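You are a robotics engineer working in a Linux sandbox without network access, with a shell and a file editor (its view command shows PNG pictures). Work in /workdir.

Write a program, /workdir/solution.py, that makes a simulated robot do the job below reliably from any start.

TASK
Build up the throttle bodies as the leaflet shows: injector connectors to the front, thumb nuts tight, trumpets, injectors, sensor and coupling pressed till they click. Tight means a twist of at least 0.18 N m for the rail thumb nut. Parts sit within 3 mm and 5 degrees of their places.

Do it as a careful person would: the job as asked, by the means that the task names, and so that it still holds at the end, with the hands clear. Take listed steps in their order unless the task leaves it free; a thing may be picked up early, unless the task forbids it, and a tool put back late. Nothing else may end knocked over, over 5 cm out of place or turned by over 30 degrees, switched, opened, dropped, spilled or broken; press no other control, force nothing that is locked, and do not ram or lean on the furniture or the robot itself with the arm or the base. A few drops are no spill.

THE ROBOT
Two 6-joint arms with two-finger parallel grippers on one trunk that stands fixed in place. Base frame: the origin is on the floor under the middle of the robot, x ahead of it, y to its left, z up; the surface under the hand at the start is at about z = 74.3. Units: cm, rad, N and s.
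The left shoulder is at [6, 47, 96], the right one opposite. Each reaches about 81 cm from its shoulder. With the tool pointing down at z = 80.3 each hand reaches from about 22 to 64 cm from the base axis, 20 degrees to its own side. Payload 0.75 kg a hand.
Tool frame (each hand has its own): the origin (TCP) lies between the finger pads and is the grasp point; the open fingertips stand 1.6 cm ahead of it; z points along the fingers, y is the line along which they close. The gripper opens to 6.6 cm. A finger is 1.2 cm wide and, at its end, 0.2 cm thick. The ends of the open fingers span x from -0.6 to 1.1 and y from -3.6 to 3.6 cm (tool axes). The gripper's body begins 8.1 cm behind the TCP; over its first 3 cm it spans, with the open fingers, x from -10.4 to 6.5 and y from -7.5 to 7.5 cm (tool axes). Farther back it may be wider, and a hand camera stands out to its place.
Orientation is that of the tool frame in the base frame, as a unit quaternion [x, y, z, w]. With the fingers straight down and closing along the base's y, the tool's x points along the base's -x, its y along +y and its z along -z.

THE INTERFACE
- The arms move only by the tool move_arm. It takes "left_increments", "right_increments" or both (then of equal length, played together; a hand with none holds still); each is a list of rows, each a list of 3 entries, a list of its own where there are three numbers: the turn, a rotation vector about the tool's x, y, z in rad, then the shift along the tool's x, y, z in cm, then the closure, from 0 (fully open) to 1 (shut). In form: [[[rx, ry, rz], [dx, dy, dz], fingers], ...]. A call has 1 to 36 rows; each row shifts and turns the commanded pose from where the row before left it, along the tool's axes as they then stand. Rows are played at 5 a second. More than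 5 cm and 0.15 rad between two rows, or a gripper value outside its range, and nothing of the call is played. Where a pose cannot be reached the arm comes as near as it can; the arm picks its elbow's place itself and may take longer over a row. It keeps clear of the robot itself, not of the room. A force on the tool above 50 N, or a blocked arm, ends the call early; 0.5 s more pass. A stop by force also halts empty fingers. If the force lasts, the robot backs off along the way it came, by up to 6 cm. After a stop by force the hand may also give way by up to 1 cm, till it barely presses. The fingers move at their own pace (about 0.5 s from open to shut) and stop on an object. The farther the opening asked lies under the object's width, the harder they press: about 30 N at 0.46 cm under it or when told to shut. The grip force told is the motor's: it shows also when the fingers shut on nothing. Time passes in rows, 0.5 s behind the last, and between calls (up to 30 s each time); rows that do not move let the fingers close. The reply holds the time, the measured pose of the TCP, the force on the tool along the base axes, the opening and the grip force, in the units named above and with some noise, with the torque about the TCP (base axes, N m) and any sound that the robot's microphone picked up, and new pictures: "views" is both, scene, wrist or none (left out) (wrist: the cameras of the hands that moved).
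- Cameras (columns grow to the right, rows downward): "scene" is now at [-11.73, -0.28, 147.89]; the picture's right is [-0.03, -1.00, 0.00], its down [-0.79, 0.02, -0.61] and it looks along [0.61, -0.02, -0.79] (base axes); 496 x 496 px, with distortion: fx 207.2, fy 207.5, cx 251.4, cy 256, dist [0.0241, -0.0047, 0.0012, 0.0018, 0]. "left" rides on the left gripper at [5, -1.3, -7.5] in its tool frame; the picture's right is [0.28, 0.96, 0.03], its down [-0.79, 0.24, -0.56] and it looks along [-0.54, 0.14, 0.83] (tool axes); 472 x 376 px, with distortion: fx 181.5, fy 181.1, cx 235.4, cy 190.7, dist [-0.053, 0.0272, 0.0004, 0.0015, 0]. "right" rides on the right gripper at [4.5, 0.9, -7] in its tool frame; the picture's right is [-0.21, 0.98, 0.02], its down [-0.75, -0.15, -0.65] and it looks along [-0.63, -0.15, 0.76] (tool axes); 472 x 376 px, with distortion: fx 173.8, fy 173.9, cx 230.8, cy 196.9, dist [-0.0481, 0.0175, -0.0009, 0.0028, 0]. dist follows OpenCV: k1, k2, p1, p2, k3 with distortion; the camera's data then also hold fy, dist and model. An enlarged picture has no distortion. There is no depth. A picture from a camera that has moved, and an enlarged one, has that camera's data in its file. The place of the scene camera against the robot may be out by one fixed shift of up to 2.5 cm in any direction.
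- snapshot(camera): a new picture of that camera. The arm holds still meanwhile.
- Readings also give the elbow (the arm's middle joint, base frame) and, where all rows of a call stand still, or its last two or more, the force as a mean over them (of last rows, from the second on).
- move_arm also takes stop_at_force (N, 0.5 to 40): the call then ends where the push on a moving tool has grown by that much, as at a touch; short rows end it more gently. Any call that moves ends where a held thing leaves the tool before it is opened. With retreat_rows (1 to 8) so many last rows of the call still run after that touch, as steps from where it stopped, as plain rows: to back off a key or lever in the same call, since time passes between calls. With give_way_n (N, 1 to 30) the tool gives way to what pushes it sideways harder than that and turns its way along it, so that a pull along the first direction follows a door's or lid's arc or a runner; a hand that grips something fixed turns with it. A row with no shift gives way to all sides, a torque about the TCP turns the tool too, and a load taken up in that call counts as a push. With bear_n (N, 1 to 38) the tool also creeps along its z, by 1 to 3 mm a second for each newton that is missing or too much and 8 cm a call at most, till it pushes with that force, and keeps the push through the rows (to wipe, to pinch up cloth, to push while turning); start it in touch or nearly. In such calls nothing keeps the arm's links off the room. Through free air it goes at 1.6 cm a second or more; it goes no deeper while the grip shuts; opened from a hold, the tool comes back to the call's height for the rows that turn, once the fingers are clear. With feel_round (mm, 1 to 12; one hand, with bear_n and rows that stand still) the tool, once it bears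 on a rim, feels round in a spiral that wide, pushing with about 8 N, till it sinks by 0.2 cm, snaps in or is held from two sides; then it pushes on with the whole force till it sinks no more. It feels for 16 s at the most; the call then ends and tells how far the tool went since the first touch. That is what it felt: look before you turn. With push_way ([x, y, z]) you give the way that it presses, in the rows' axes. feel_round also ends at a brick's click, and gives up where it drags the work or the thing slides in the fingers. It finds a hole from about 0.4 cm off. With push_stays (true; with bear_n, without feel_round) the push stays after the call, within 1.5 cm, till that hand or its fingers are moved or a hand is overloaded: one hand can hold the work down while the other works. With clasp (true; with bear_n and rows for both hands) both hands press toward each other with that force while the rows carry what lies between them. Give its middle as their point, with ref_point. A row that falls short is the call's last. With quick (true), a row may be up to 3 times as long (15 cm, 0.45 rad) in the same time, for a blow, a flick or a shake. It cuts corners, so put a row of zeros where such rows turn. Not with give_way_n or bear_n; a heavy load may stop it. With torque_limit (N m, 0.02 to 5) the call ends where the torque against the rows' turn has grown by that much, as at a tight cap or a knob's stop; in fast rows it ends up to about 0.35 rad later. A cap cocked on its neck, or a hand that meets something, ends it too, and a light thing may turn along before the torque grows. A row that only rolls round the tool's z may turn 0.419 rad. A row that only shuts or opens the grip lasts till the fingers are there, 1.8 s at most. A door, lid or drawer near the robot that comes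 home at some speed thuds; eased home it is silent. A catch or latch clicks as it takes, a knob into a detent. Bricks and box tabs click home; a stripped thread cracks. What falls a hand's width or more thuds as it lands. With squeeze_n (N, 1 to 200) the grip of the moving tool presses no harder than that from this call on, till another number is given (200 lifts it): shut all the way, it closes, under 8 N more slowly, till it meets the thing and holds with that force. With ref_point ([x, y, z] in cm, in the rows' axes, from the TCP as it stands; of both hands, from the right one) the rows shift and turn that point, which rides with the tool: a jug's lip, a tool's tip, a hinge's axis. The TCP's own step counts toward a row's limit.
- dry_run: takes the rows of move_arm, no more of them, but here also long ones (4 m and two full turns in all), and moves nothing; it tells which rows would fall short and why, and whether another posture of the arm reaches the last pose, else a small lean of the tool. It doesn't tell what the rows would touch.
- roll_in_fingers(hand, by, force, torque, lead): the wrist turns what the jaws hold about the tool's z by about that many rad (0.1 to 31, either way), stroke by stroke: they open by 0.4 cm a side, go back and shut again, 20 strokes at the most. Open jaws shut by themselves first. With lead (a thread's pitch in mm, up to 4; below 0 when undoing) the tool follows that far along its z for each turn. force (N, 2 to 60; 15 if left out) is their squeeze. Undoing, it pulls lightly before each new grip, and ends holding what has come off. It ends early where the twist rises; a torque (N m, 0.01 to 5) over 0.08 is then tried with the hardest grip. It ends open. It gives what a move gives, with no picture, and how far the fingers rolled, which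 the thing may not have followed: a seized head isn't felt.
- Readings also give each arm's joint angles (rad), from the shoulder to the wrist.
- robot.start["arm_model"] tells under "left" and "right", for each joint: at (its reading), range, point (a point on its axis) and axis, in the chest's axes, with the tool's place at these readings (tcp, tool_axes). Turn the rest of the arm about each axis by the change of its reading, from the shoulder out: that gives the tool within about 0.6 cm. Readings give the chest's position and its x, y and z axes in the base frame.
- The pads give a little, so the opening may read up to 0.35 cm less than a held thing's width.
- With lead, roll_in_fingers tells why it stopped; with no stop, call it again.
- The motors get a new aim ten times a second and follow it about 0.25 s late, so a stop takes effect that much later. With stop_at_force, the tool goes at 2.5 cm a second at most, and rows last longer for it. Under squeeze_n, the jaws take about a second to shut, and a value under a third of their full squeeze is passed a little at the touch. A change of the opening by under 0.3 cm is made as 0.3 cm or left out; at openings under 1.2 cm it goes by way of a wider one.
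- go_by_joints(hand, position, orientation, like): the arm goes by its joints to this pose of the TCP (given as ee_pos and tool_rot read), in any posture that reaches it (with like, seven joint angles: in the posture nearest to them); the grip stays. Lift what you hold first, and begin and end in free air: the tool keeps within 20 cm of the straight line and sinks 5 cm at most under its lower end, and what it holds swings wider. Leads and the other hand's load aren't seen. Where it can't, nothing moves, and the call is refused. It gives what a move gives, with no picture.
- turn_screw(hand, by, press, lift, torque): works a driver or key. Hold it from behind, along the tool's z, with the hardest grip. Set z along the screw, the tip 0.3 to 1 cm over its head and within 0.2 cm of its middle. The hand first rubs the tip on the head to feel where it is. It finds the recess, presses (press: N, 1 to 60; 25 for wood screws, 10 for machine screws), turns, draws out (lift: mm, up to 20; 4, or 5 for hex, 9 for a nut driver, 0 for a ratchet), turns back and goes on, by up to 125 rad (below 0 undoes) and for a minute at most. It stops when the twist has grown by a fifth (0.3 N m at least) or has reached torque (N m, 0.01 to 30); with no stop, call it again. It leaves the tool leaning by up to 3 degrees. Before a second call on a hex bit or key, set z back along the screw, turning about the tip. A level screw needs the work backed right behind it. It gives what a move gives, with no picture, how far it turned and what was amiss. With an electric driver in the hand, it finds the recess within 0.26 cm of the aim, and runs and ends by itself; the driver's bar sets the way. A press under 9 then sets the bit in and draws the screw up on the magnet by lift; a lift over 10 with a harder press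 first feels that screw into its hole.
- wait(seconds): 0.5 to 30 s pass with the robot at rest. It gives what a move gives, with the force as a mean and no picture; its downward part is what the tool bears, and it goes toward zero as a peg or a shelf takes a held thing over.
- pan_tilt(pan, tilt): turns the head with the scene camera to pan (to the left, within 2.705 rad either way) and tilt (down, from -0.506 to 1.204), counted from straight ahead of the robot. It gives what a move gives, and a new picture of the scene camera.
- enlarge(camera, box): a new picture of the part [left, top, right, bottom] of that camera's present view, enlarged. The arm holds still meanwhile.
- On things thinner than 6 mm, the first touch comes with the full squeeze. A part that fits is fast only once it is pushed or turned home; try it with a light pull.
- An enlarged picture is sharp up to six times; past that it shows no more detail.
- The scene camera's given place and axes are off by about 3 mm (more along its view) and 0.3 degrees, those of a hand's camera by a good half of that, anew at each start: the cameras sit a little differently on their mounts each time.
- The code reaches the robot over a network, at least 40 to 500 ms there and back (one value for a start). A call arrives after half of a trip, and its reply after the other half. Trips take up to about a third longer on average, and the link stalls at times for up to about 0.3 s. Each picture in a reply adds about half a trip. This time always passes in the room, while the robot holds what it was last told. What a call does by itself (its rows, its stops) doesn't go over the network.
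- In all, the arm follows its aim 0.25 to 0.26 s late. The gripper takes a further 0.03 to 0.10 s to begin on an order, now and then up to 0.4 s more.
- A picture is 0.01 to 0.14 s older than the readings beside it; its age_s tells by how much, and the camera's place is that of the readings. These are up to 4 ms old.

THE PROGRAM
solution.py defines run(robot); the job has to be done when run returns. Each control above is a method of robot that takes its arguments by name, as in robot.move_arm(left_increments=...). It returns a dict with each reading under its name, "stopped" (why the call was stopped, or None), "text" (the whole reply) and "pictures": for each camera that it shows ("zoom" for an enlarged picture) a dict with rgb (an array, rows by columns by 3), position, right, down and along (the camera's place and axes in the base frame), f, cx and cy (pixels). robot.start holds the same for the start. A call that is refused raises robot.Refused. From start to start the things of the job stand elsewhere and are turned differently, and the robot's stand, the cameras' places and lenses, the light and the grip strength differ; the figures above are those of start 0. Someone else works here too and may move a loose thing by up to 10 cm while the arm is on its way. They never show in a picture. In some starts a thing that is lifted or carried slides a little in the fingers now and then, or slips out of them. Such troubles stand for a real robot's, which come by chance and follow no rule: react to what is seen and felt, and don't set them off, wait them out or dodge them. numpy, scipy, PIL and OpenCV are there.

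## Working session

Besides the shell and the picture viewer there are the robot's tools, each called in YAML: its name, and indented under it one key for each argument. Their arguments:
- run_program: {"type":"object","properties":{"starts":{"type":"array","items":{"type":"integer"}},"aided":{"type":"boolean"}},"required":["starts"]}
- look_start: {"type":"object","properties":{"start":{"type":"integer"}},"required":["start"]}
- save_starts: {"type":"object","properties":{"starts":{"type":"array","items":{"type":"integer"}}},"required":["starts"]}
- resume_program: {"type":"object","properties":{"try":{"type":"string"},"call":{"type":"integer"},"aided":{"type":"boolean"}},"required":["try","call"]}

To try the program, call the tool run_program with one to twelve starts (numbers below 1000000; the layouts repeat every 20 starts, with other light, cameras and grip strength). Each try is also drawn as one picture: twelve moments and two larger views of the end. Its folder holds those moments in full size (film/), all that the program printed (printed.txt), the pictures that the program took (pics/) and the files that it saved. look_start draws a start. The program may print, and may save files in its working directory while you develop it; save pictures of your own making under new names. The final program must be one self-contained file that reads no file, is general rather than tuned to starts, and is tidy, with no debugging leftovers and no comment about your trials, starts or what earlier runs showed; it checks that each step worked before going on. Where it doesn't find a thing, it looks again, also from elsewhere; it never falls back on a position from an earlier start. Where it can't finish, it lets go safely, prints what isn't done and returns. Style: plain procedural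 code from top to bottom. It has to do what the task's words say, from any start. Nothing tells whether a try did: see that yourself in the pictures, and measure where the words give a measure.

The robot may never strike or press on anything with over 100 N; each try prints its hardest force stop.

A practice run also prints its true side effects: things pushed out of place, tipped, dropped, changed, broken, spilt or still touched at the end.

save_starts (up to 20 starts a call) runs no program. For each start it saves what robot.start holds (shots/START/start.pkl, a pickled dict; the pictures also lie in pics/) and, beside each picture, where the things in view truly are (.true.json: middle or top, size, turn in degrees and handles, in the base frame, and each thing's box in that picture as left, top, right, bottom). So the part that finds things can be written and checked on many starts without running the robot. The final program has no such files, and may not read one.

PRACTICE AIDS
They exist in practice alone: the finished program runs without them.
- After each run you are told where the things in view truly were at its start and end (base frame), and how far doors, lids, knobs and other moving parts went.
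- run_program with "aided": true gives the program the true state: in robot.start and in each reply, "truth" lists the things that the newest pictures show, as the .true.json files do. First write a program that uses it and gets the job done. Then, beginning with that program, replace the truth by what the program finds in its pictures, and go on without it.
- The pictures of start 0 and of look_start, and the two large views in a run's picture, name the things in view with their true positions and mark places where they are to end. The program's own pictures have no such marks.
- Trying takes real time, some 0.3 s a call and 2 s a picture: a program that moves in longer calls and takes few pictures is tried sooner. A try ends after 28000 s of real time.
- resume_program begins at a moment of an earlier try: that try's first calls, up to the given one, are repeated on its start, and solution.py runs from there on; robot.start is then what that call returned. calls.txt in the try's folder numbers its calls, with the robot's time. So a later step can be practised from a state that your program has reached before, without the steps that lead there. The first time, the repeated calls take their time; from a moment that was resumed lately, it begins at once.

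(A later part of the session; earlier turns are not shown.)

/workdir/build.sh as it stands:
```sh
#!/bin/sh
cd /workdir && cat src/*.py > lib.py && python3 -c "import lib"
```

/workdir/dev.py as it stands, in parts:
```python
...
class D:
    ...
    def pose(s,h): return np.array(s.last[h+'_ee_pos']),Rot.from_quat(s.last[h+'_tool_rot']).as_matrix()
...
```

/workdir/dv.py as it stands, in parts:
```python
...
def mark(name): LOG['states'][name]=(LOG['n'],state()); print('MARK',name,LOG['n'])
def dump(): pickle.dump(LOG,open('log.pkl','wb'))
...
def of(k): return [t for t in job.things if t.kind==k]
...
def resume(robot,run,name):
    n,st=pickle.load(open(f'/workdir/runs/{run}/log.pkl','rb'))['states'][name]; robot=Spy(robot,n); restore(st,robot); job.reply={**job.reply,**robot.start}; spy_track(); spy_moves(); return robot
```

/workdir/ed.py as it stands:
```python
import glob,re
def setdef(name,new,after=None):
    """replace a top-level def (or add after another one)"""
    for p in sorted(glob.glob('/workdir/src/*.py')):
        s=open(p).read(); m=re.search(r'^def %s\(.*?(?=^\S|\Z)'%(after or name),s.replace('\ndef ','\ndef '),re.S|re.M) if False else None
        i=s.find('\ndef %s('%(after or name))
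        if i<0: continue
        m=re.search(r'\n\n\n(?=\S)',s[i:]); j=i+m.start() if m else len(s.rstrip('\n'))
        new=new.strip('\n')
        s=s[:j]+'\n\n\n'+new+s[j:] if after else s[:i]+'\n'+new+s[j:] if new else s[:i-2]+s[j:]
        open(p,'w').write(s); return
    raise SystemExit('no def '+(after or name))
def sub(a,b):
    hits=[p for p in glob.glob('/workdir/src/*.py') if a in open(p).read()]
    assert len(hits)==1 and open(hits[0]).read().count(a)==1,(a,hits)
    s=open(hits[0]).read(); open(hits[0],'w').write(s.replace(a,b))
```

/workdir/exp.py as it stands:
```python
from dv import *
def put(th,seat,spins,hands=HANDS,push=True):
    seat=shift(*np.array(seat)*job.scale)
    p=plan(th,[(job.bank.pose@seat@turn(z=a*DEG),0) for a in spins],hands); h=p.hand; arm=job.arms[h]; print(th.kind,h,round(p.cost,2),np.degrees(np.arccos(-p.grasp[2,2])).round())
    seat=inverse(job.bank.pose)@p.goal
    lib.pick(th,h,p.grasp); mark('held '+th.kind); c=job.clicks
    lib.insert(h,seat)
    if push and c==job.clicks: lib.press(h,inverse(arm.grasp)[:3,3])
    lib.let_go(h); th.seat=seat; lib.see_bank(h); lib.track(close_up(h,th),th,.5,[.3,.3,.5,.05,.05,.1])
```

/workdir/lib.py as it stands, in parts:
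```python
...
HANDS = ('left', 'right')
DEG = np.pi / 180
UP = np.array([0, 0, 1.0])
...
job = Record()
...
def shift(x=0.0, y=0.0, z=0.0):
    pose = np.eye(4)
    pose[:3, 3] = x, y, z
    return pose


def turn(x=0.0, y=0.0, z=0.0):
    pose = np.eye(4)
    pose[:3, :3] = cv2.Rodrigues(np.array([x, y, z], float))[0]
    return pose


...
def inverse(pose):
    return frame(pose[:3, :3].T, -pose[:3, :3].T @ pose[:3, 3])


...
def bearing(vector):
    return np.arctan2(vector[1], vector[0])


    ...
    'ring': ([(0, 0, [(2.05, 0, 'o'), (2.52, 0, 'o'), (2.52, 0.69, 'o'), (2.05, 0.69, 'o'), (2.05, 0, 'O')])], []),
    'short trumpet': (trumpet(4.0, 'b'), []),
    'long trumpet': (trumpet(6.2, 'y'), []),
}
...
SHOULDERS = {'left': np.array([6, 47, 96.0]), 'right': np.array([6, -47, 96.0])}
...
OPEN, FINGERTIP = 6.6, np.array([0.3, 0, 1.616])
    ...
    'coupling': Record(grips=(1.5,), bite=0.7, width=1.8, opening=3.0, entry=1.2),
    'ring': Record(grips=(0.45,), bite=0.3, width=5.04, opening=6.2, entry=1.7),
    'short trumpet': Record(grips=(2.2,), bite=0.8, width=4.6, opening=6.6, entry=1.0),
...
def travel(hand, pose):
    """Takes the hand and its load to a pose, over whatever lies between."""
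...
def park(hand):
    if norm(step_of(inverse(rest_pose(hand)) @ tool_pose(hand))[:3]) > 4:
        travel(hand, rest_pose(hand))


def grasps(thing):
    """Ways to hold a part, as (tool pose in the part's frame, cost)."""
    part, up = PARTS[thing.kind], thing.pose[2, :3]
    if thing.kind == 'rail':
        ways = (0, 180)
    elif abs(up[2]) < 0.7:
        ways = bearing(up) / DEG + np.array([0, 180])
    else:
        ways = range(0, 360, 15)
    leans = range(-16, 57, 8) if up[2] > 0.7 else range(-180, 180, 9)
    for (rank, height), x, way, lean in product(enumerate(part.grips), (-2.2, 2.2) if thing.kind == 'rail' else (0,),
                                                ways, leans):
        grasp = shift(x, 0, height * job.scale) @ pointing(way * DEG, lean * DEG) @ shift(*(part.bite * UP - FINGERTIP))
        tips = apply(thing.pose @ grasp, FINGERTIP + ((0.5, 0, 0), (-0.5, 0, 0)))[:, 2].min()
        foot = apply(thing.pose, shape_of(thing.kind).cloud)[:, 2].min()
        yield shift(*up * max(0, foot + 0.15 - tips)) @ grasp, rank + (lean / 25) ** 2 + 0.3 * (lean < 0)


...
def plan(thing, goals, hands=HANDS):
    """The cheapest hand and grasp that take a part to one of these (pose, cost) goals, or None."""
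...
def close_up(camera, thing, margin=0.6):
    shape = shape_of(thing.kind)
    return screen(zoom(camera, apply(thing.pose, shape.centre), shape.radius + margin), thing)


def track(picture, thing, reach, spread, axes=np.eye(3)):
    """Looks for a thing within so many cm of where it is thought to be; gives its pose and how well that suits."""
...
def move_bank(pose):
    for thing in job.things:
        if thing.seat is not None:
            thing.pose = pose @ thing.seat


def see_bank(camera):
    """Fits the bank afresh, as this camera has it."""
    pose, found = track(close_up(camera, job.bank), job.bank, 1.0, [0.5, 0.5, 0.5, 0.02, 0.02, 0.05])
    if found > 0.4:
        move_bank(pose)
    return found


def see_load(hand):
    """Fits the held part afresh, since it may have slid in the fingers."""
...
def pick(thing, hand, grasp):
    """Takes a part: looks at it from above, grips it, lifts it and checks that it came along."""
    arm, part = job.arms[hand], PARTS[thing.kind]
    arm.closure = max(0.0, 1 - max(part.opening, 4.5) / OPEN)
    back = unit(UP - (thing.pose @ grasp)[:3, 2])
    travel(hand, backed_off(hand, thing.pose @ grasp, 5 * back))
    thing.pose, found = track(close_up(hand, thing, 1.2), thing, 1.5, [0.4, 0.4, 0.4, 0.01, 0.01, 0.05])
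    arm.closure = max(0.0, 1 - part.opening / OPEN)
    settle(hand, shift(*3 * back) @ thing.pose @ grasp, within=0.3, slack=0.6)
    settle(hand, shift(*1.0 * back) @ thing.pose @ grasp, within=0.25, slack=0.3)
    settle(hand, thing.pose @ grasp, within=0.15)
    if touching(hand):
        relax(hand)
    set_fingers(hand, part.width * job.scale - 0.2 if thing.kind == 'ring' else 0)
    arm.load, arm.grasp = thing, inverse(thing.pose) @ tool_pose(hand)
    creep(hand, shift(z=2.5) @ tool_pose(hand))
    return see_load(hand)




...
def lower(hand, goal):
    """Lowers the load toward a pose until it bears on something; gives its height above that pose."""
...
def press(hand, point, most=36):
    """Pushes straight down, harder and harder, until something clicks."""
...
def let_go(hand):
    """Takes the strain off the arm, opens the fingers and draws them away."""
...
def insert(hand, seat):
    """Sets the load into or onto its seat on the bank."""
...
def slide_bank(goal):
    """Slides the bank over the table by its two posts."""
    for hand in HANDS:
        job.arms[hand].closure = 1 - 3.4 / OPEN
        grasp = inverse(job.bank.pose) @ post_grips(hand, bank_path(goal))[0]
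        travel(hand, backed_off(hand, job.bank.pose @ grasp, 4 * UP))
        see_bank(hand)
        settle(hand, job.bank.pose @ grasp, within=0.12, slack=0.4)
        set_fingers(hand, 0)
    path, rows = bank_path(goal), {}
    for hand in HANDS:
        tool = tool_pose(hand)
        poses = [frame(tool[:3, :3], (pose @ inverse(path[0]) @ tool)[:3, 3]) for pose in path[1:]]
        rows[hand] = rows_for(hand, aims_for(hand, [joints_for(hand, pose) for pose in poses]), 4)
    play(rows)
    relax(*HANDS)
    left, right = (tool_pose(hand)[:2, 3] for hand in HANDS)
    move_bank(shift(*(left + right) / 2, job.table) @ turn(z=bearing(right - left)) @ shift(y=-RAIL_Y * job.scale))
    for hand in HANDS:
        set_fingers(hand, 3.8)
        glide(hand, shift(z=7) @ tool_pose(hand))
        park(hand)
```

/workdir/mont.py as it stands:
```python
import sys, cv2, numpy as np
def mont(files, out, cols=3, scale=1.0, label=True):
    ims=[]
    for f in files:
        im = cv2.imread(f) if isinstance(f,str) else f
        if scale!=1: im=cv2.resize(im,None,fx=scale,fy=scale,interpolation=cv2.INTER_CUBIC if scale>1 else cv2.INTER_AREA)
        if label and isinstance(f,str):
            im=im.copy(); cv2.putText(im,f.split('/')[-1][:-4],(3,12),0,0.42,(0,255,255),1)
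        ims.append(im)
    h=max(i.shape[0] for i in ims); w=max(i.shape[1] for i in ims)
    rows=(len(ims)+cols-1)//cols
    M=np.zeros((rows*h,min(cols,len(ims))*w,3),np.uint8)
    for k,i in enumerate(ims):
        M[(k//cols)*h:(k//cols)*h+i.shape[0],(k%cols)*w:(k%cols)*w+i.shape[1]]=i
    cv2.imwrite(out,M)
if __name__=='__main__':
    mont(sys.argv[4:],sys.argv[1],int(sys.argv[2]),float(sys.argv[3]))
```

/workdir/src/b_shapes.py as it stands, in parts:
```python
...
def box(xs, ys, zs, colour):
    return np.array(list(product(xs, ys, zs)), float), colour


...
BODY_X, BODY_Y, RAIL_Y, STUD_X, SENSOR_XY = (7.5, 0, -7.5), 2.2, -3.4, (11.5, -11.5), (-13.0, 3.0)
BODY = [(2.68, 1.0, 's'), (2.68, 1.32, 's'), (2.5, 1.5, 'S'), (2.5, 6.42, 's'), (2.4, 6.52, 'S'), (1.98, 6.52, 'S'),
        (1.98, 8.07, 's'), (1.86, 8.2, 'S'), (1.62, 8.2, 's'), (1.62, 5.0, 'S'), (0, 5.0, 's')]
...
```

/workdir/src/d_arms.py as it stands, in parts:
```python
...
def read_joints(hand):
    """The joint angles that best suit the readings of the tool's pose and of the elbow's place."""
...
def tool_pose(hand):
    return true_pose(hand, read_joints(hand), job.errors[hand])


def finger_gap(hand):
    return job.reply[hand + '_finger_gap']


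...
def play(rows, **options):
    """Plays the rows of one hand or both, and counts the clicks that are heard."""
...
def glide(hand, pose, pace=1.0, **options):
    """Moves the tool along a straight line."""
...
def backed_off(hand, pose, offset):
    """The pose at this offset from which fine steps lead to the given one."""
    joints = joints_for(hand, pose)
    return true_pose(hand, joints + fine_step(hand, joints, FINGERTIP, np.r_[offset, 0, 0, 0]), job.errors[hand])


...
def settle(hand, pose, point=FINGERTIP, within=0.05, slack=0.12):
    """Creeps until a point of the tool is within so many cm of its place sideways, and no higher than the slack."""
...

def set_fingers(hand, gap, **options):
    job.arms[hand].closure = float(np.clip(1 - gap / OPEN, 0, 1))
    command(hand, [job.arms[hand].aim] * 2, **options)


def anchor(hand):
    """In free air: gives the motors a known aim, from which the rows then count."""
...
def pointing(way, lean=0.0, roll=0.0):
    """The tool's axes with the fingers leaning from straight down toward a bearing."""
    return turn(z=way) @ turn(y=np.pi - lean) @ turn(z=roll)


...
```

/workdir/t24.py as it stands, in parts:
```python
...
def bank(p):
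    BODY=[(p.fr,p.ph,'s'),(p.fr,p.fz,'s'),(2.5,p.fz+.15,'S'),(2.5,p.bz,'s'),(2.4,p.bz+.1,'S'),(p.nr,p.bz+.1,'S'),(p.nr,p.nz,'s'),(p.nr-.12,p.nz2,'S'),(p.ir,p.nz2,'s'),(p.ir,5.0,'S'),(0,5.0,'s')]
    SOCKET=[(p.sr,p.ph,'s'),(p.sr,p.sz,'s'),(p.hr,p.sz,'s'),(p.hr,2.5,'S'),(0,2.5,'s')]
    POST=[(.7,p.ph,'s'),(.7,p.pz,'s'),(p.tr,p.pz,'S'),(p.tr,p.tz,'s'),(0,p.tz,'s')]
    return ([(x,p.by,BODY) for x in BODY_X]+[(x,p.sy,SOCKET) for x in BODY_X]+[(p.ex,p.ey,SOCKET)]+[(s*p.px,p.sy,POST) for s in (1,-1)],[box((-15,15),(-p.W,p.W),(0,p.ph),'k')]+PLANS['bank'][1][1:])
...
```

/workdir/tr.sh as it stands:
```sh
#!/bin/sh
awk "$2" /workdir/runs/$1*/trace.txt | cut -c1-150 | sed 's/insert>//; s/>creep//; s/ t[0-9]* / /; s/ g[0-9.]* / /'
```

View /workdir/tmp/a.png

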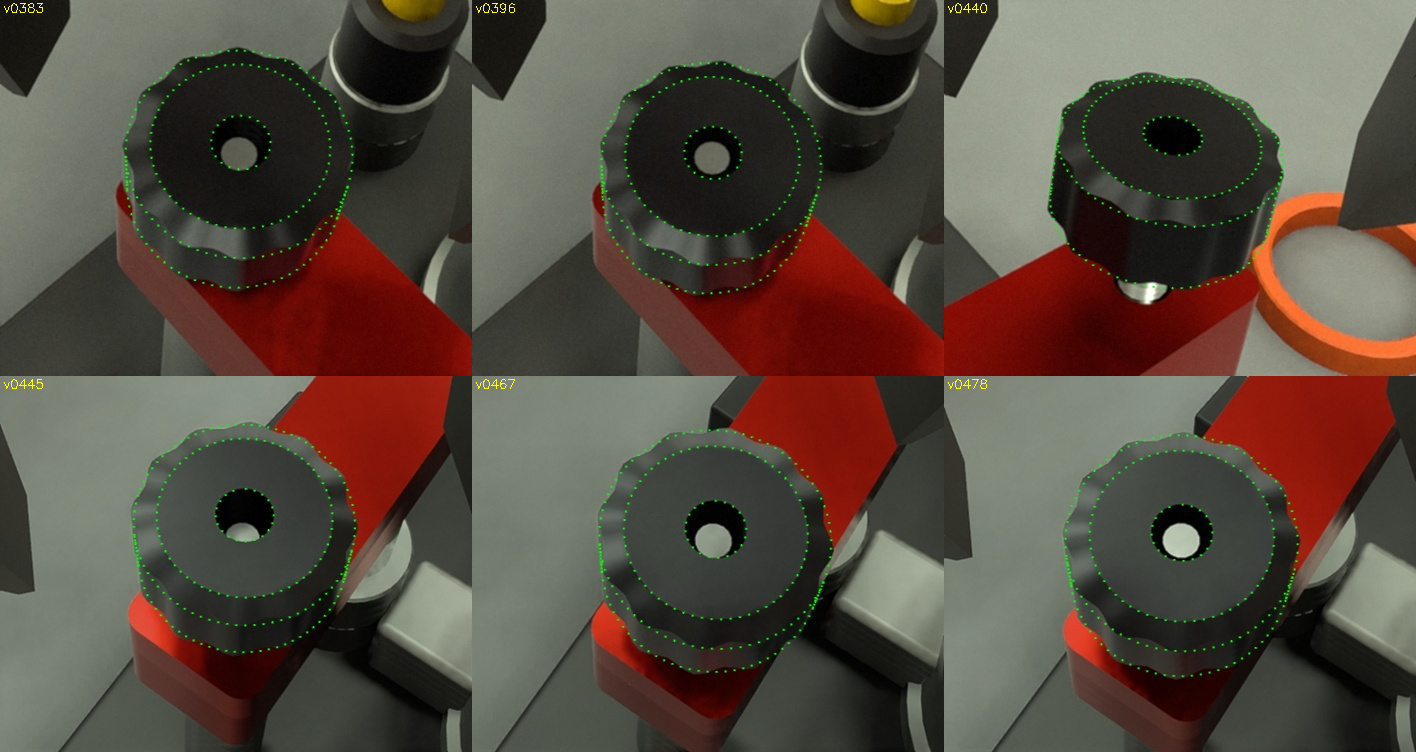

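```bash
cd /workdir && python3 - <<'E'
from ed import *
s=open('src/b_shapes.py').read()
a=s.index("BODY = ["); b=s.index("    'rack':")
s=s[:a]+'''BODY = [(2.68, 0.8, 's'), (2.68, 1.12, 's'), (2.5, 1.3, 'S'), (2.5, 6.22, 's'), (2.4, 6.32, 'S'), (1.98, 6.32, 'S'),
        (1.98, 7.87, 's'), (1.86, 8.0, 'S'), (1.62, 8.0, 's'), (1.62, 4.8, 'S'), (0, 4.8, 's')]
SOCKET = [(1.21, 0.8, 's'), (1.21, 3.6, 's'), (0.42, 3.6, 's'), (0.42, 2.3, 'S'), (0, 2.3, 's')]
POST = [(0.7, 0.8, 's'), (0.7, 6.8, 's'), (0.25, 6.8, 'S'), (0.25, 10.4, 's'), (0, 10.4, 's')]
PLANS = {
    'bank': ([(x, BODY_Y, BODY) for x in BODY_X] + [(x, RAIL_Y, SOCKET) for x in BODY_X] + [(*SENSOR_XY, SOCKET)]
             + [(x, RAIL_Y, POST) for x in STUD_X],
             [box((-15, 15), (-5.96, 5.96), (0, 0.8), 'k'), box((10.8, 11.3), (0.2, 4.2), (2.7, 6.7), 'S')]
             + [box((x - 0.94, x + 0.94), (-2.48, 0), (0.8, 3.0), 's') for x in BODY_X]
             + [box((x - 1.4, x + 1.4), (1.34, 3.06), (2.3, 3.1), 's') for x in (-3.75, 3.75)]),
'''+s[b:]
open('src/b_shapes.py','w').write(s)
setdef('roll','''
def roll(hand, angle, step=0.4, **options):
    """Rolls the wrist alone."""
    count = int(abs(angle) / step) + 1
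    job.arms[hand].aim = job.arms[hand].aim + (0, 0, 0, 0, 0, angle)
    play({hand: [[[0, 0, angle / count * (k < count)], [0, 0, 0], job.arms[hand].closure] for k in range(count + 2)]},
         **options)
''',after='set_fingers')
E
./build.sh; cat > solution.py <<'E'
import sys; sys.path.insert(0,'/workdir')
from exp import *
def run(robot):
    robot=resume(robot,'024_start18','end'); job.table+=.2
    for t in job.things:
        if t.seat is not None and t.kind in('sensor','injector'): t.seat[2,3]=2.4
        if t.kind=='nut': t.seat[2,3]=8.95
    move_bank(shift(z=.2)@job.bank.pose)
    try:
      for h,nut in zip(HANDS,of('nut')):
        arm=job.arms[h]; arm.closure=1-3.8/OPEN
        axes = pointing(bearing(nut.pose[:3, 3] - SHOULDERS[h]), 0, -2.5) @ shift(z=-FINGERTIP[2] - 0.4)
        travel(h, backed_off(h, shift(*nut.pose[:3, 3]) @ axes, 2.5 * UP)); lib.see_bank(h)
        nut.pose, found = lib.track(close_up(h, nut), nut, 0.7, [0.06, 0.06, 0.5, 0.01, 0.01, 0.01])
        settle(h, shift(*nut.pose[:3, 3] + 0.8 * UP) @ axes, np.zeros(3), within=0.15, slack=0.3)
        settle(h, shift(*nut.pose[:3, 3]) @ axes, np.zeros(3), within=0.1)
        done=False
        for k in range(6):
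            set_fingers(h,0); T=[]
            if h=='left':
              for i in range(16):
                lib.roll(h,.3); T.append(job.reply[h+'_torque'][2])
                if abs(T[-1])>.3: done=True; break
            else:
              try: lib.roll(h,4.8,.25,torque_limit=.12)
              except Trouble as e:
                done=True; T.append(job.reply[h+'_torque'][2])
                for i in range(8):
                    lib.roll(h,.04); T.append(job.reply[h+'_torque'][2])
                    if abs(T[-1])>.4: break
            print(T,read_joints(h)[5],finger_gap(h))
            set_fingers(h,3.8); print(job.reply[h+'_torque'])
            if done: break
            lib.roll(h,-4.8)
        lib.glide(h,shift(z=3.5)@tool_pose(h)); anchor(h); park(h)
    except Trouble as e: print(e)
    finally: mark('end'); dump()
E
```

```text
(no output)
```

resume_program:
  try: "024_start18"
  call: 490

```text
start 18: the program ran to its end; ended at 1556 s after 75 calls; force stops 0; side effects: none; picture: runs/025_start18/film.png
truly, at the start (base frame, cm): trumpet seal ring middle [36.2, -4.8, 73.6]; trumpet seal ring middle [31.4, -38.0, 73.6]; trumpet seal ring middle [68.7, -22.9, 73.6]; fuel rail middle [32.9, 37.2, 74.8], turned -180.0 degrees; short intake trumpet middle [59.7, -36.3, 75.2], turned 104.0 degrees; green injector middle [54.9, 27.4, 76.5], turned -84.0 degrees; long intake trumpet middle [56.3, -51.1, 76.3], turned 95.0 degrees; green injector middle [55.4, 22.6, 76.5], turned -84.0 degrees; short intake trumpet middle [54.6, -28.5, 75.2], turned -63.0 degrees; green injector middle [55.9, 17.8, 76.5], turned -84.0 degrees; air pressure sensor middle [55.0, 32.2, 75.9], turned -84.0 degrees; fuel coupling middle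 [40.7, 29.9, 74.1], turned 44.0 degrees; rail thumb nut middle [34.6, 15.2, 74.0], turned 48.0 degrees; rail thumb nut middle [44.6, 13.6, 74.0], turned 116.0 degrees; throttle body bank middle [52.6, -5.7, 78.4], turned -61.0 degrees
truly, at the end (base frame, cm): trumpet seal ring middle [36.2, -23.0, 73.6]; trumpet seal ring middle [31.4, -38.0, 73.6]; trumpet seal ring middle [68.7, -22.9, 73.6]; fuel rail middle [34.3, -1.4, 81.6], turned 90.0 degrees; short intake trumpet middle [59.7, -36.3, 75.2], turned 104.0 degrees; green injector middle [33.7, -8.9, 78.3], turned -94.0 degrees; long intake trumpet middle [56.3, -51.1, 76.3], turned 95.0 degrees; green injector middle [33.7, -1.3, 78.3], turned -89.0 degrees; short intake trumpet middle [54.6, -28.5, 75.2], turned -63.0 degrees; green injector middle [33.6, 6.3, 78.3], turned -87.0 degrees; air pressure sensor middle [40.5, 11.9, 77.7], turned 107.0 degrees; fuel coupling middle [40.7, 29.9, 74.1], turned 44.0 degrees; rail thumb nut middle [34.1, 10.3, 82.7], turned -82.0 degrees; rail thumb nut middle [34.3, -12.9, 82.7], turned 44.0 degrees
   see 492 left bank [-0.18 -0.35 -0.23 -0.38 -1.3  -0.49] 0.68
   see 493 left nut [ 0.27 -0.03  0.16 -0.06  0.26  0.  ] 0.58
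[0.07, 0.06, 0.06, 0.08, 0.11, 0.08, 0.1, 0.0, 0.08, 0.05, 0.07, 0.09, 0.07, 0.12, 0.09, 0.08] 2.2930072059024944 2.4
[-0.21, -0.06, -0.01]
[0.07, 0.07, 0.09, 0.08, 0.08, 0.03, 0.06, 0.05, 0.04, 0.07, 0.1, 0.25, 0.39] 1.368587703457214 2.43
[0.12, 0.09, 0.06]
   see 537 right bank [ 0.13  0.27  0.22  0.08  0.99 -0.03] 0.73
   see 538 right nut [ 0.07  0.03  0.27 -0.23  0.09  0.  ] 0.63
[] 2.2463837499962906 2.43
[-0.12, 0.13, -0.08]
[] 2.2457083467556376 2.43
[-0.11, 0.15, -0.07]
[] 2.2469836394548928 2.43
[0.07, 0.01, -0.04]
   # 555 move_arm {'stopped in row 6 (right hand)': 'the torque grew by the amount asked; the commanded pose is now the measured one'} stopped in row 6 (right hand): the torque grew by the amount asked; the commanded pose is now the measured one
[-0.21, 0.19, 0.25, 0.21, 0.26, 0.3, 0.41] -1.1612145920292292 2.43
[-0.16, 0.14, -0.03]
MARK end 565
```

```bash
cd /workdir && python3 - <<'E'
from ed import *
sub("'ring': Record(grips=(0.45,), bite=0.3, width=5.04, opening=6.2, entry=1.7)","'ring': Record(grips=(0.5,), bite=0.25, width=0.47, opening=1.8, entry=0)")
sub("""    for (rank, height), x, way, lean in product(enumerate(part.grips), (-2.2, 2.2) if thing.kind == 'rail' else (0,),
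                                                ways, leans):
        grasp = shift(x, 0, height * job.scale) @ pointing(way * DEG, lean * DEG) @ shift(*(part.bite * UP - FINGERTIP))
""","""    asides = {'rail': ((-2.2, 0), (2.2, 0)), 'ring': ((0, -2.28), (0, 2.28))}.get(thing.kind, ((0, 0),))
    for (rank, height), aside, way, lean in product(enumerate(part.grips), asides, ways, leans):
        grasp = (turn(z=way * DEG) @ shift(*np.r_[aside, height] * job.scale) @ pointing(0, lean * DEG)
                 @ shift(*(part.bite * UP - FINGERTIP)))
""")
sub("set_fingers(hand, part.width * job.scale - 0.2 if thing.kind == 'ring' else 0)","set_fingers(hand, 0)")
E
./build.sh; cat > solution.py <<'E'
import sys; sys.path.insert(0,'/workdir')
from exp import *
def run(robot):
    robot=resume(robot,'025_start18','end')
    for t in job.things:
        if t.seat is None: t.pose=shift(z=.2)@t.pose
    try:
        put(of('coupling')[0],(0,RAIL_Y,8.8),range(0,360,15)); park('left'); mark('coupling')
        for th,x in zip(of('ring'),BODY_X[::-1]):
            seat=shift(x,BODY_Y,8.4)
            p=plan(th,[(job.bank.pose@seat@turn(z=a*DEG),0) for a in range(0,360,15)],['right']); h=p.hand; arm=job.arms[h]; print(th.kind,h,round(p.cost,2),np.degrees(np.arccos(-p.grasp[2,2])).round())
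            seat=inverse(job.bank.pose)@p.goal; lib.pick(th,h,p.grasp)
            travel(h, backed_off(h, job.bank.pose @ seat @ arm.grasp, 2 * UP)); lib.see_load(h); lib.see_bank(h); goal=job.bank.pose@seat
            settle(h, goal @ arm.grasp, inverse(arm.grasp)[:3, 3], within=0.07, slack=0.2); lib.lower(h,goal); lib.let_go(h)
            th.seat=shift(x,BODY_Y,6.32); lib.see_bank(h); lib.track(close_up(h,th),th,.5,[.3,.3,.5,.05,.05,.1])
        mark('rings')
        for th,x in zip(of('short trumpet')+of('long trumpet'),(-7.5,7.5,0)): put(th,(x,BODY_Y,7.0),range(0,360,15),['right'])
        park('right')
    except Trouble as e: print(e)
    finally: mark('end'); dump()
E
```

```text
(no output)
```

resume_program:
  try: "025_start18"
  call: 565

```text
start 18: the program ran to its end; ended at 1659 s after 65 calls; force stops 0; side effects: tb coupling is still touched; picture: runs/026_start18/film.png
truly, at the start (base frame, cm): trumpet seal ring middle [36.2, -4.8, 73.6]; trumpet seal ring middle [31.4, -38.0, 73.6]; trumpet seal ring middle [68.7, -22.9, 73.6]; fuel rail middle [32.9, 37.2, 74.8], turned -180.0 degrees; short intake trumpet middle [59.7, -36.3, 75.2], turned 104.0 degrees; green injector middle [54.9, 27.4, 76.5], turned -84.0 degrees; long intake trumpet middle [56.3, -51.1, 76.3], turned 95.0 degrees; green injector middle [55.4, 22.6, 76.5], turned -84.0 degrees; short intake trumpet middle [54.6, -28.5, 75.2], turned -63.0 degrees; green injector middle [55.9, 17.8, 76.5], turned -84.0 degrees; air pressure sensor middle [55.0, 32.2, 75.9], turned -84.0 degrees; fuel coupling middle [40.7, 29.9, 74.1], turned 44.0 degrees; rail thumb nut middle [34.6, 15.2, 74.0], turned 48.0 degrees; rail thumb nut middle [44.6, 13.6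, 74.0], turned 116.0 degrees; throttle body bank middle [52.6, -5.7, 78.4], turned -61.0 degrees
truly, at the end (base frame, cm): trumpet seal ring middle [36.2, -23.0, 73.6]; trumpet seal ring middle [31.4, -38.0, 73.6]; trumpet seal ring middle [68.7, -22.9, 73.6]; fuel rail middle [34.3, -1.4, 81.6], turned 90.0 degrees; short intake trumpet middle [59.7, -36.3, 75.2], turned 104.0 degrees; green injector middle [33.7, -8.9, 78.3], turned -94.0 degrees; long intake trumpet middle [56.3, -51.1, 76.3], turned 95.0 degrees; green injector middle [33.7, -1.3, 78.3], turned -89.0 degrees; short intake trumpet middle [54.6, -28.5, 75.2], turned -63.0 degrees; green injector middle [33.6, 6.3, 78.3], turned -87.0 degrees; air pressure sensor middle [40.5, 11.9, 77.7], turned 107.0 degrees; fuel coupling middle [34.0, -0.9, 85.4], turned 62.0 degrees; rail thumb nut middle [34.1, 10.3, 82.7], turned -82.0 degrees; rail thumb nut middle [34.3, -12.9, 82.7], turned 44.0 degrees; throttle body bank middle [37.6, -1.3, 78.4], turned -90.0 degrees
coupling left 5.34 45.0
   see 568 left coupling [ 0.07  0.04  0.19 -0.02  0.03 -4.12] 0.87
   see 574 left coupling [ 0.02  0.04 -0.01 -0.01  0.38  0.38] 0.79
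MARK held coupling 574
   see 577 left bank [ 0.21 -0.44  0.15 -0.39  0.28  0.07] 0.58
   see 578 left coupling [ 0.03 -0.    0.06 -0.26  0.05 -0.06] 0.82
   see 586 left bank [ 0.01  0.04 -0.03 -0.54 -0.44 -0.01] 0.57
   see 587 left coupling [-0.02  0.04  0.02  0.15  0.13  0.11] 0.8
   see 602 left bank [-0.    0.02  0.02 -0.31  0.19 -0.07] 0.58
   see 603 left coupling [-0.01 -0.04 -0.06  0.5  -1.03 -0.36] 0.82
   see 618 left bank [ 0.04  0.03 -0.04 -0.23  0.16 -0.13] 0.57
   see 619 left coupling [ 0.02  0.03 -0.01  0.    0.32  0.16] 0.82
the coupling does not go onto its seat
MARK end 630
```

```bash
cd /workdir && ./tr.sh 026 '$1>578' | grep -B1 lower | cut -c1-90; rm -f tmp/a.png; cd runs/026_start18; python3 ../../mont.py ../../tmp/a.png 3 1 v0578.jpg v0618.jpg v0619.jpg
```

```text
579 settle l coupling p[-0.05 -3.38 10.2 ] tilt[-0.3 -0.3] yaw-29.2 F[-2  2  2] gap1.67 
580 lower l coupling p[-0.02 -3.39  9.93] tilt[-0.7 -0.7] yaw-29.7 F[0 2 3] gap1.67 
581 lower l coupling p[ 0.04 -3.25  9.78] tilt[-0.7 -0.8] yaw-29.1 F[1 2 4] gap1.67 
582 lower l coupling p[ 0.06 -3.24  9.75] tilt[-0.9 -0.4] yaw-29.3 F[1 2 6] gap1.67 
583 lower l coupling p[ 0.04 -3.26  9.65] tilt[-0.9 -0.3] yaw-29.0 F[0 5 7] gap1.67 
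584 lower l coupling p[ 0.04 -3.27  9.62] tilt[-1.  -0.4] yaw-29.0 F[0 4 9] gap1.67 
--
595 settle l coupling p[ 0.01 -3.45 10.56] tilt[-0.2 -0.5] yaw-29.8 F[ 6 -6 -3] gap1.67 
596 lower l coupling p[-0.01 -3.48 10.21] tilt[-0.1 -0.2] yaw-29.7 F[-4  3  2] gap1.67 
597 lower l coupling p[ 0.06 -3.42  9.93] tilt[-0.2 -0. ] yaw-29.6 F[-2  2  3] gap1.67 
598 lower l coupling p[ 0.09 -3.26  9.93] tilt[-1.3 -0.4] yaw-29.6 F[1 0 4] gap1.67 
599 lower l coupling p[ 0.07 -3.26  9.76] tilt[-0.7 -0.3] yaw-29.3 F[-3  3  7] gap1.67 
600 lower l coupling p[ 0.09 -3.27  9.67] tilt[-0.5 -0.3] yaw-29.3 F[-5  7  9] gap1.67 
--
611 settle l coupling p[-0.   -3.6  10.27] tilt[-0.2  0.1] yaw-29.9 F[-4  2  2] gap1.67 
612 lower l coupling p[ 0.06 -3.57  9.92] tilt[-0.3  0.2] yaw-29.8 F[-5  7  4] gap1.67 
613 lower l coupling p[ 0.09 -3.34  9.83] tilt[-0.8 -0.3] yaw-29.9 F[-1  2  1] gap1.67 
614 lower l coupling p[ 0.12 -3.26  9.74] tilt[-0.8 -0.4] yaw-29.6 F[-2  0  5] gap1.67 
615 lower l coupling p[ 0.11 -3.28  9.69] tilt[-0.2 -0.3] yaw-29.5 F[-1  0  4] gap1.67 
616 lower l coupling p[ 0.1  -3.26  9.64] tilt[-0.1 -0.2] yaw-29.6 F[-4  3  8] gap1.67 
--
625 settle l coupling p[ 0.04 -3.42 10.27] tilt[ 0.  -0.3] yaw-29.5 F[ 3 -3 -3] gap1.67 
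626 lower l coupling p[ 0.12 -3.53 10.04] tilt[-0.6 -0.1] yaw-29.9 F[-1  1  2] gap1.67 
627 lower l coupling p[ 0.05 -3.42  9.87] tilt[-0.6  0. ] yaw-29.8 F[-2  2  4] gap1.67 
628 lower l coupling p[ 0.09 -3.31  9.83] tilt[-0.7 -0.2] yaw-29.5 F[-2 -1  4] gap1.67 
629 lower l coupling p[ 0.14 -3.28  9.75] tilt[-0.8 -0.5] yaw-29.5 F[ 2 -4  6] gap1.67 
```

View /workdir/tmp/a.png

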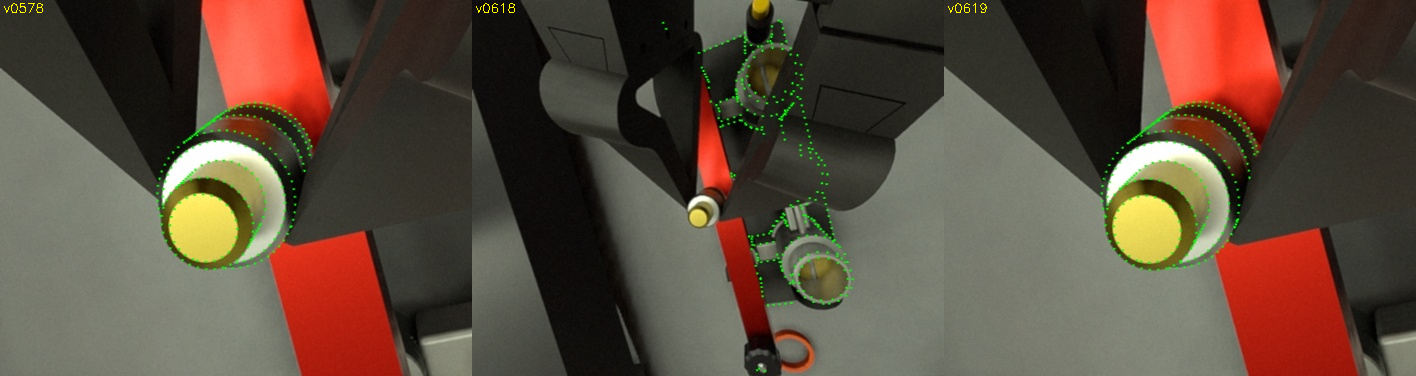

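```bash
cd /workdir && python3 - <<'E'
s=open('solution.py').read()
s=s.replace("'025_start18'","'026_start18'").replace("""    for t in job.things:
        if t.seat is None: t.pose=shift(z=.2)@t.pose
""","").replace("put(of('coupling')[0],(0,RAIL_Y,8.8),range(0,360,15));","h='left'; arm=job.arms[h]; th=arm.load; th.seat=shift(.05,-3.3,8.8)@turn(z=-29.5*DEG); lib.lower(h,job.bank.pose@th.seat); lib.press(h,inverse(arm.grasp)[:3,3]); lib.let_go(h);")
open('solution.py','w').write(s)
E
```

```text
(no output)
```

resume_program:
  try: "026_start18"
  call: 630

```text
start 18: the program ran to its end; ended at 2028 s after 216 calls; force stops 0; side effects: none; picture: runs/027_start18/film.png
truly, at the start (base frame, cm): trumpet seal ring middle [36.2, -4.8, 73.6]; trumpet seal ring middle [31.4, -38.0, 73.6]; trumpet seal ring middle [68.7, -22.9, 73.6]; fuel rail middle [32.9, 37.2, 74.8], turned -180.0 degrees; short intake trumpet middle [59.7, -36.3, 75.2], turned 104.0 degrees; green injector middle [54.9, 27.4, 76.5], turned -84.0 degrees; long intake trumpet middle [56.3, -51.1, 76.3], turned 95.0 degrees; green injector middle [55.4, 22.6, 76.5], turned -84.0 degrees; short intake trumpet middle [54.6, -28.5, 75.2], turned -63.0 degrees; green injector middle [55.9, 17.8, 76.5], turned -84.0 degrees; air pressure sensor middle [55.0, 32.2, 75.9], turned -84.0 degrees; fuel coupling middle [40.7, 29.9, 74.1], turned 44.0 degrees; rail thumb nut middle [34.6, 15.2, 74.0], turned 48.0 degrees; rail thumb nut middle [44.6, 13.6, 74.0], turned 116.0 degrees; throttle body bank middle [52.6, -5.7, 78.4], turned -61.0 degrees
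truly, at the end (base frame, cm): trumpet seal ring middle [36.2, -23.0, 73.6]; trumpet seal ring middle [39.5, -1.2, 80.3]; trumpet seal ring middle [40.0, -8.7, 79.8]; fuel rail middle [34.3, -1.4, 81.6], turned 90.0 degrees; short intake trumpet middle [39.7, 6.3, 82.3], turned 139.0 degrees; green injector middle [33.7, -8.9, 78.3], turned -94.0 degrees; long intake trumpet middle [39.7, -1.3, 83.6], turned 150.0 degrees; green injector middle [33.6, -1.3, 78.3], turned -89.0 degrees; short intake trumpet middle [39.8, -8.9, 82.2], turned -46.0 degrees; green injector middle [33.6, 6.3, 78.3], turned -87.0 degrees; air pressure sensor middle [40.5, 11.9, 77.7], turned 107.0 degrees; fuel coupling middle [34.3, -1.4, 83.7], turned 64.0 degrees; rail thumb nut middle [34.1, 10.3, 82.7], turned -81.0 degrees; rail thumb nut middle [34.3, -12.9, 82.7], turned 44.0 degrees
ng [-0.46  0.19  0.24  0.03  0.26 -0.  ] 0.99
   see 688 right ring [ 0.35 -0.37 -0.24 -0.81  0.37  0.06] 0.07
   see 690 right ring [-0.24 -0.2  -0.42 -1.13  1.91  0.  ] 0.23
   see 691 right bank [-0.07  0.01 -0.    0.47 -0.22  0.16] 0.67
   see 698 right bank [ 0.02 -0.01 -0.02  0.55 -0.04  0.02] 0.67
   see 699 right ring [-0.04  0.08 -0.34  2.01  0.13 -0.02] 0.42
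ring right 3.79 32.0
   see 701 right ring [-0.16 -0.23 -0.25 -0.39  0.41 -0.  ] 0.98
   see 708 right ring [ 0.02 -0.12  0.1   4.61  3.13 -4.32] 0.65
   see 710 right ring [-0.06 -0.04 -0.08  1.52  6.18 -3.14] 0.78
   see 711 right bank [-0.2  -0.03 -0.12 -0.35  0.24  0.18] 0.69
   see 719 right bank [ 0.04  0.04 -0.07 -0.08  0.07  0.03] 0.7
   see 720 right ring [ 0.27  0.12 -0.21  0.62  0.29 -0.02] 0.96
MARK rings 720
short trumpet right 1.73 16.0
   see 722 right short trumpet [-0.4  -0.13  0.14 -0.41  0.56 -0.  ] 0.91
   see 730 right short trumpet [-0.01  0.02  0.13  0.37 -0.43  0.01] 0.78
MARK held short trumpet 730
   see 732 right bank [ 0.46  0.14 -0.04 -0.27  0.66 -1.6 ] 0.46
   see 733 right short trumpet [-0.01  0.03 -0.05  0.05  0.09 -0.06] 0.78
   see 744 right bank [-0.13 -0.08  0.18 -0.22 -0.52  1.47] 0.64
   see 745 right short trumpet [-0.04  0.01 -0.01  0.18  0.12 -0.12] 0.76
   # 765 move_arm {'heard': 'snap'} 
   see 770 right bank [ 0.05  0.05 -0.04  0.24  0.15  0.18] 0.48
   see 771 right short trumpet [-0.    0.09  0.    0.21 -0.08 -0.01] 0.89
short trumpet right 0.63 0.0
   # 772 move_arm {'heard': 'pop'} 
   see 773 right short trumpet [-0.18 -0.14  0.07 -0.58  0.48  0.  ] 0.84
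   see 779 right short trumpet [ 0.02 -0.05  0.06  0.6   0.05 -0.01] 0.71
MARK held short trumpet 779
   see 781 right bank [-0.2  -0.06 -0.08  0.51 -1.12 -0.74] 0.67
   see 782 right short trumpet [-0.01 -0.    0.2   0.02 -0.02  0.  ] 0.67
   # 794 move_arm {'heard': 'snap'} 
   see 799 right bank [-0.07 -0.    0.08  0.24  0.67  0.45] 0.6
   see 800 right short trumpet [ 0.02  0.02  0.23 -0.31  0.86  0.02] 0.63
long trumpet right 0.64 8.0
   see 802 right long trumpet [-0.56 -0.19  0.26 -0.32  0.83 -0.  ] 0.89
   see 810 right long trumpet [-0.01  0.01  0.17 -0.06 -0.86 -0.03] 0.69
MARK held long trumpet 810
   see 812 right bank [ 0.09 -0.07  0.14 -0.64  0.24  0.06] 0.7
   see 813 right long trumpet [ 0.01  0.02  0.02 -0.06  0.    0.01] 0.81
   see 843 right bank [ 0.03 -0.01 -0.05 -0.01  0.4  -0.  ] 0.59
   see 844 right long trumpet [-0.11  0.09  0.21  0.1  -0.3   0.  ] 0.85
MARK end 846
```

```bash
cd /workdir && head -14 runs/027_start18/printed.txt; ./tr.sh 027 '($1>632&&$1<652)||($1>755&&$1<770)||($1>785&&$1<798)||($1>820&&$1<841)' | sed 's/ yaw[-0-9.]*//; s/short trumpet//; s/long trumpet//;s/coupling//'| cut -c1-90; rm -f tmp/a.png; cd runs/027_start18; ls v*|head -12 | xargs; python3 ../../mont.py ../../tmp/a.png 4 .8 $(ls v*|head -3) v0688.jpg v0690.jpg v0699.jpg v0708.jpg v0720.jpg v0732.jpg v0800.jpg v0813.jpg v0844.jpg
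```

```text
   # 642 move_arm {'heard': 'snap'} 
MARK coupling 647
ring right 2.92 24.0
   see 650 right ring [ 0.67 -1.04 -0.88 -0.    0.   -0.  ] 0.06
   see 658 right ring [-0.37  0.23  0.53  0.74  0.51 -0.05] 0.01
   see 660 right ring [ 0.67 -0.01  0.32  2.15 -0.82 -0.22] 0.06
   see 661 right bank [-0.11  0.13 -0.08  0.2   0.1   0.1 ] 0.7
   see 675 right bank [-0.03  0.03 -0.02 -0.04  0.16 -0.02] 0.74
   see 676 right ring [ 0.07  0.12 -0.04  0.21  0.55 -0.06] 0.2
ring right 1.92 8.0
   see 678 right ring [-0.46  0.19  0.24  0.03  0.26 -0.  ] 0.99
   see 688 right ring [ 0.35 -0.37 -0.24 -0.81  0.37  0.06] 0.07
   see 690 right ring [-0.24 -0.2  -0.42 -1.13  1.91  0.  ] 0.23
   see 691 right bank [-0.07  0.01 -0.    0.47 -0.22  0.16] 0.67
633 lower l  p[ 0.11 -3.25  9.72] tilt[-0.1 -0.2] F[-1  2  5] gap1.7 
634 lower l  p[ 0.09 -3.27  9.63] tilt[-0.1 -0.1] F[-2  3  8] gap1.7 
635 press l  p[ 0.08 -3.25  9.51] tilt[-0.2  0.2] F[ 0  2 11] gap1.67 
636 press l  p[ 0.09 -3.25  9.26] tilt[0.3 0.2] F[ 0  2 13] gap1.67 
637 press l  p[ 0.09 -3.24  9.23] tilt[0.  0.4] F[ 0  2 17] gap1.67 
638 press l  p[ 0.09 -3.25  9.17] tilt[0.  0.6] F[ 0  2 20] gap1.67 
639 press l  p[ 0.1  -3.27  9.14] tilt[0.1 0.7] F[ 1  1 24] gap1.67 
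640 press l  p[ 0.12 -3.24  9.08] tilt[0.  0.6] F[-1  3 27] gap1.67 
641 press l  p[ 0.13 -3.23  9.06] tilt[-0.   0.6] F[ 2 -1 30] gap1.67 
642 press l  p[ 0.09 -3.29  8.52] tilt[0.3 1. ] F[ 1 -4 29] gap1.7 snap
643 press l  p[ 0.07 -3.26  8.56] tilt[0.7 0.6] F[-2  0  2] gap1.7 
644 let_go>relax l  p[ 0.07 -3.24  8.58] tilt[0.8 0.4] F[-3  1  2] gap1.7 
645 let_go>set_fingers l - p[ 0.28 -3.12  9.52] tilt[ 38.2 -21.7] F[-5  5  1] gap3.0 
646 let_go l - p[-0.88 -2.66 12.12] tilt[ 37.1 -22.2] F[ 4 -4 -5] gap3.0 
647 park>travel l - p[-58.56   0.36  28.55] tilt[-0.9 -0.3] F[6 2 2] gap3.0 
649 pick>travel r - p[24.32 -1.8   5.09] tilt[-20.8 -12.7] F[2 2 3] gap4.51 
651 pick>settle r - p[24.77 -1.14  2.25] tilt[-20.5 -11.4] F[-1  0  2] gap1.81 
756 lower r  p[-7.53  2.18  7.34] tilt[ 1.3 -0.7] F[-5 -7  1] gap5.02 
757 lower r  p[-7.57  2.21  7.29] tilt[ 1.5 -0.8] F[-3 -6  3] gap5.02 
758 lower r  p[-7.69  2.26  7.19] tilt[ 1.5 -1. ] F[ -8 -15   3] gap5.02 
759 lower r  p[-7.68  2.24  7.21] tilt[ 1.5 -0.8] F[-1 -1  5] gap5.02 
760 press r  p[-7.71  2.24  7.2 ] tilt[ 1.5 -1. ] F[ 0  0 10] gap5.02 
761 press r  p[-7.69  2.23  7.19] tilt[ 1.3 -0.9] F[ 3  4 14] gap5.02 
762 press r  p[-7.71  2.23  7.09] tilt[ 1.4 -0.9] F[ 4  7 18] gap5.0 
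763 press r  p[-7.58  2.1   6.22] tilt[ 0.8 -0.3] F[ 1  0 16] gap4.75 
764 press r  p[-7.52  2.1   5.89] tilt[ 0.9 -0.5] F[ 9 15 18] gap4.7 
765 press r  p[-7.25  2.04  5.  ] tilt[-0.1 -0.1] F[ 4  7 19] gap4.62 snap
766 press r  p[-7.29  2.04  4.95] tilt[ 0.  -0.2] F[ 6 12  0] gap4.62 
767 let_go>relax r  p[-7.28  2.04  4.95] tilt[ 0.  -0.2] F[ 5 11  4] gap4.62 
768 let_go>set_fingers r - p[-7.24  2.66  6.24] tilt[-13.3   7.4] F[7 9 2] gap6.59 
769 let_go r - p[-6.92  1.67  8.43] tilt[-12.2   5.9] F[ 2  1 -4] gap6.59 
786 lower r  p[7.58 2.3  7.72] tilt[-1.2  0.6] F[-3 -4  1] gap4.97 
787 lower r  p[7.59 2.18 7.46] tilt[-1.   1.1] F[-2 -5  3] gap4.97 
788 lower r  p[7.59 2.19 7.36] tilt[-1.4  1.1] F[-5 -7  6] gap4.97 
789 lower r  p[7.54 2.24 7.35] tilt[-1.3  0.9] F[ -7 -10  11] gap4.97 
790 press r  p[7.56 2.33 7.13] tilt[-1.5  0.9] F[ -9 -13  14] gap4.89 
791 press r  p[7.67 2.08 6.42] tilt[-2.   1.5] F[-4 -6 13] gap4.62 
792 press r  p[7.67 2.08 6.4 ] tilt[-2.   1.5] F[ 0 -1 17] gap4.62 
793 press r  p[7.67 2.08 6.38] tilt[-1.9  1.4] F[-1 -3 21] gap4.62 
794 press r  p[7.73 2.03 6.06] tilt[-1.7  1.8] F[ 2 -1 22] gap4.62 snap
795 press r  p[7.73 2.02 6.02] tilt[-1.9  1.9] F[-1 -4  6] gap4.62 
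796 let_go>relax r  p[7.73 2.   6.03] tilt[-1.9  1.9] F[ -7 -10  -6] gap4.62 
797 let_go>set_fingers r - p[7.76 2.07 7.28] tilt[ 2.9 -1.5] F[-6 -8 -2] gap6.59 
821 lower r  p[-0.07  2.31  8.03] tilt[ 1.4 -0.7] F[-6 -9  3] gap4.89 
822 lower r  p[-0.03  2.17  7.71] tilt[ 1.  -0.8] F[-5 -6  3] gap4.89 
823 lower r  p[-0.07  2.18  7.55] tilt[ 0.9 -0.8] F[-7 -9  3] gap4.89 
824 lower r  p[-0.11  2.22  7.44] tilt[ 1.1 -0.9] F[0 4 7] gap4.89 
825 lower r  p[-0.13  2.24  7.25] tilt[ 1.2 -0.5] F[-6 -7  7] gap4.89 
826 lower r  p[-0.17  2.25  7.14] tilt[ 1.3 -0.5] F[-6 -7  8] gap4.89 
827 press r  p[-0.13  2.28  7.08] tilt[ 1.1 -0.7] F[ 4  7 14] gap4.89 
828 press r  p[-0.14  2.3   7.07] tilt[ 1.1 -0.8] F[ 0  2 17] gap4.89 
829 press r  p[0.11 2.5  6.88] tilt[ 0.9 -0.8] F[-2 -2 19] gap4.86 
830 press r  p[0.15 2.34 6.55] tilt[ 0.7 -0.1] F[-1  0 20] gap4.78 
831 press r  p[0.17 2.2  6.32] tilt[0.5 0.1] F[ 3  6 24] gap4.75 
832 press r  p[0.55 1.56 4.34] tilt[-1.2  1.5] F[-1  2 17] gap4.43 
833 press r  p[0.56 1.56 4.34] tilt[-1.2  1.5] F[ 4  9 19] gap4.43 
834 press r  p[0.57 1.53 4.24] tilt[-1.2  1.5] F[ 7 13 25] gap4.46 
835 press r  p[0.56 1.5  4.15] tilt[-1.2  1.5] F[ 2  6 26] gap4.46 
836 press r  p[0.82 1.29 3.27] tilt[-2.  2.] F[ 5  9 25] gap4.43 
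837 press r  p[0.82 1.24 3.17] tilt[-1.8  2.5] F[ 6 10 28] gap4.43 
838 press r  p[0.89 1.19 3.02] tilt[-1.9  2.5] F[ 6 10 33] gap4.43 
839 press r  p[0.87 1.25 3.1 ] tilt[-2.1  2.1] F[ 0  5 -8] gap4.43 
840 let_go>relax r  p[0.86 1.21 3.16] tilt[-2.1  2.2] F[ 0  0 -3] gap4.43 
v0650.jpg v0658.jpg v0660.jpg v0661.jpg v0675.jpg v0676.jpg v0678.jpg v0688.jpg v0690.jpg v0691.jpg v0698.jpg v0699.jpg
```

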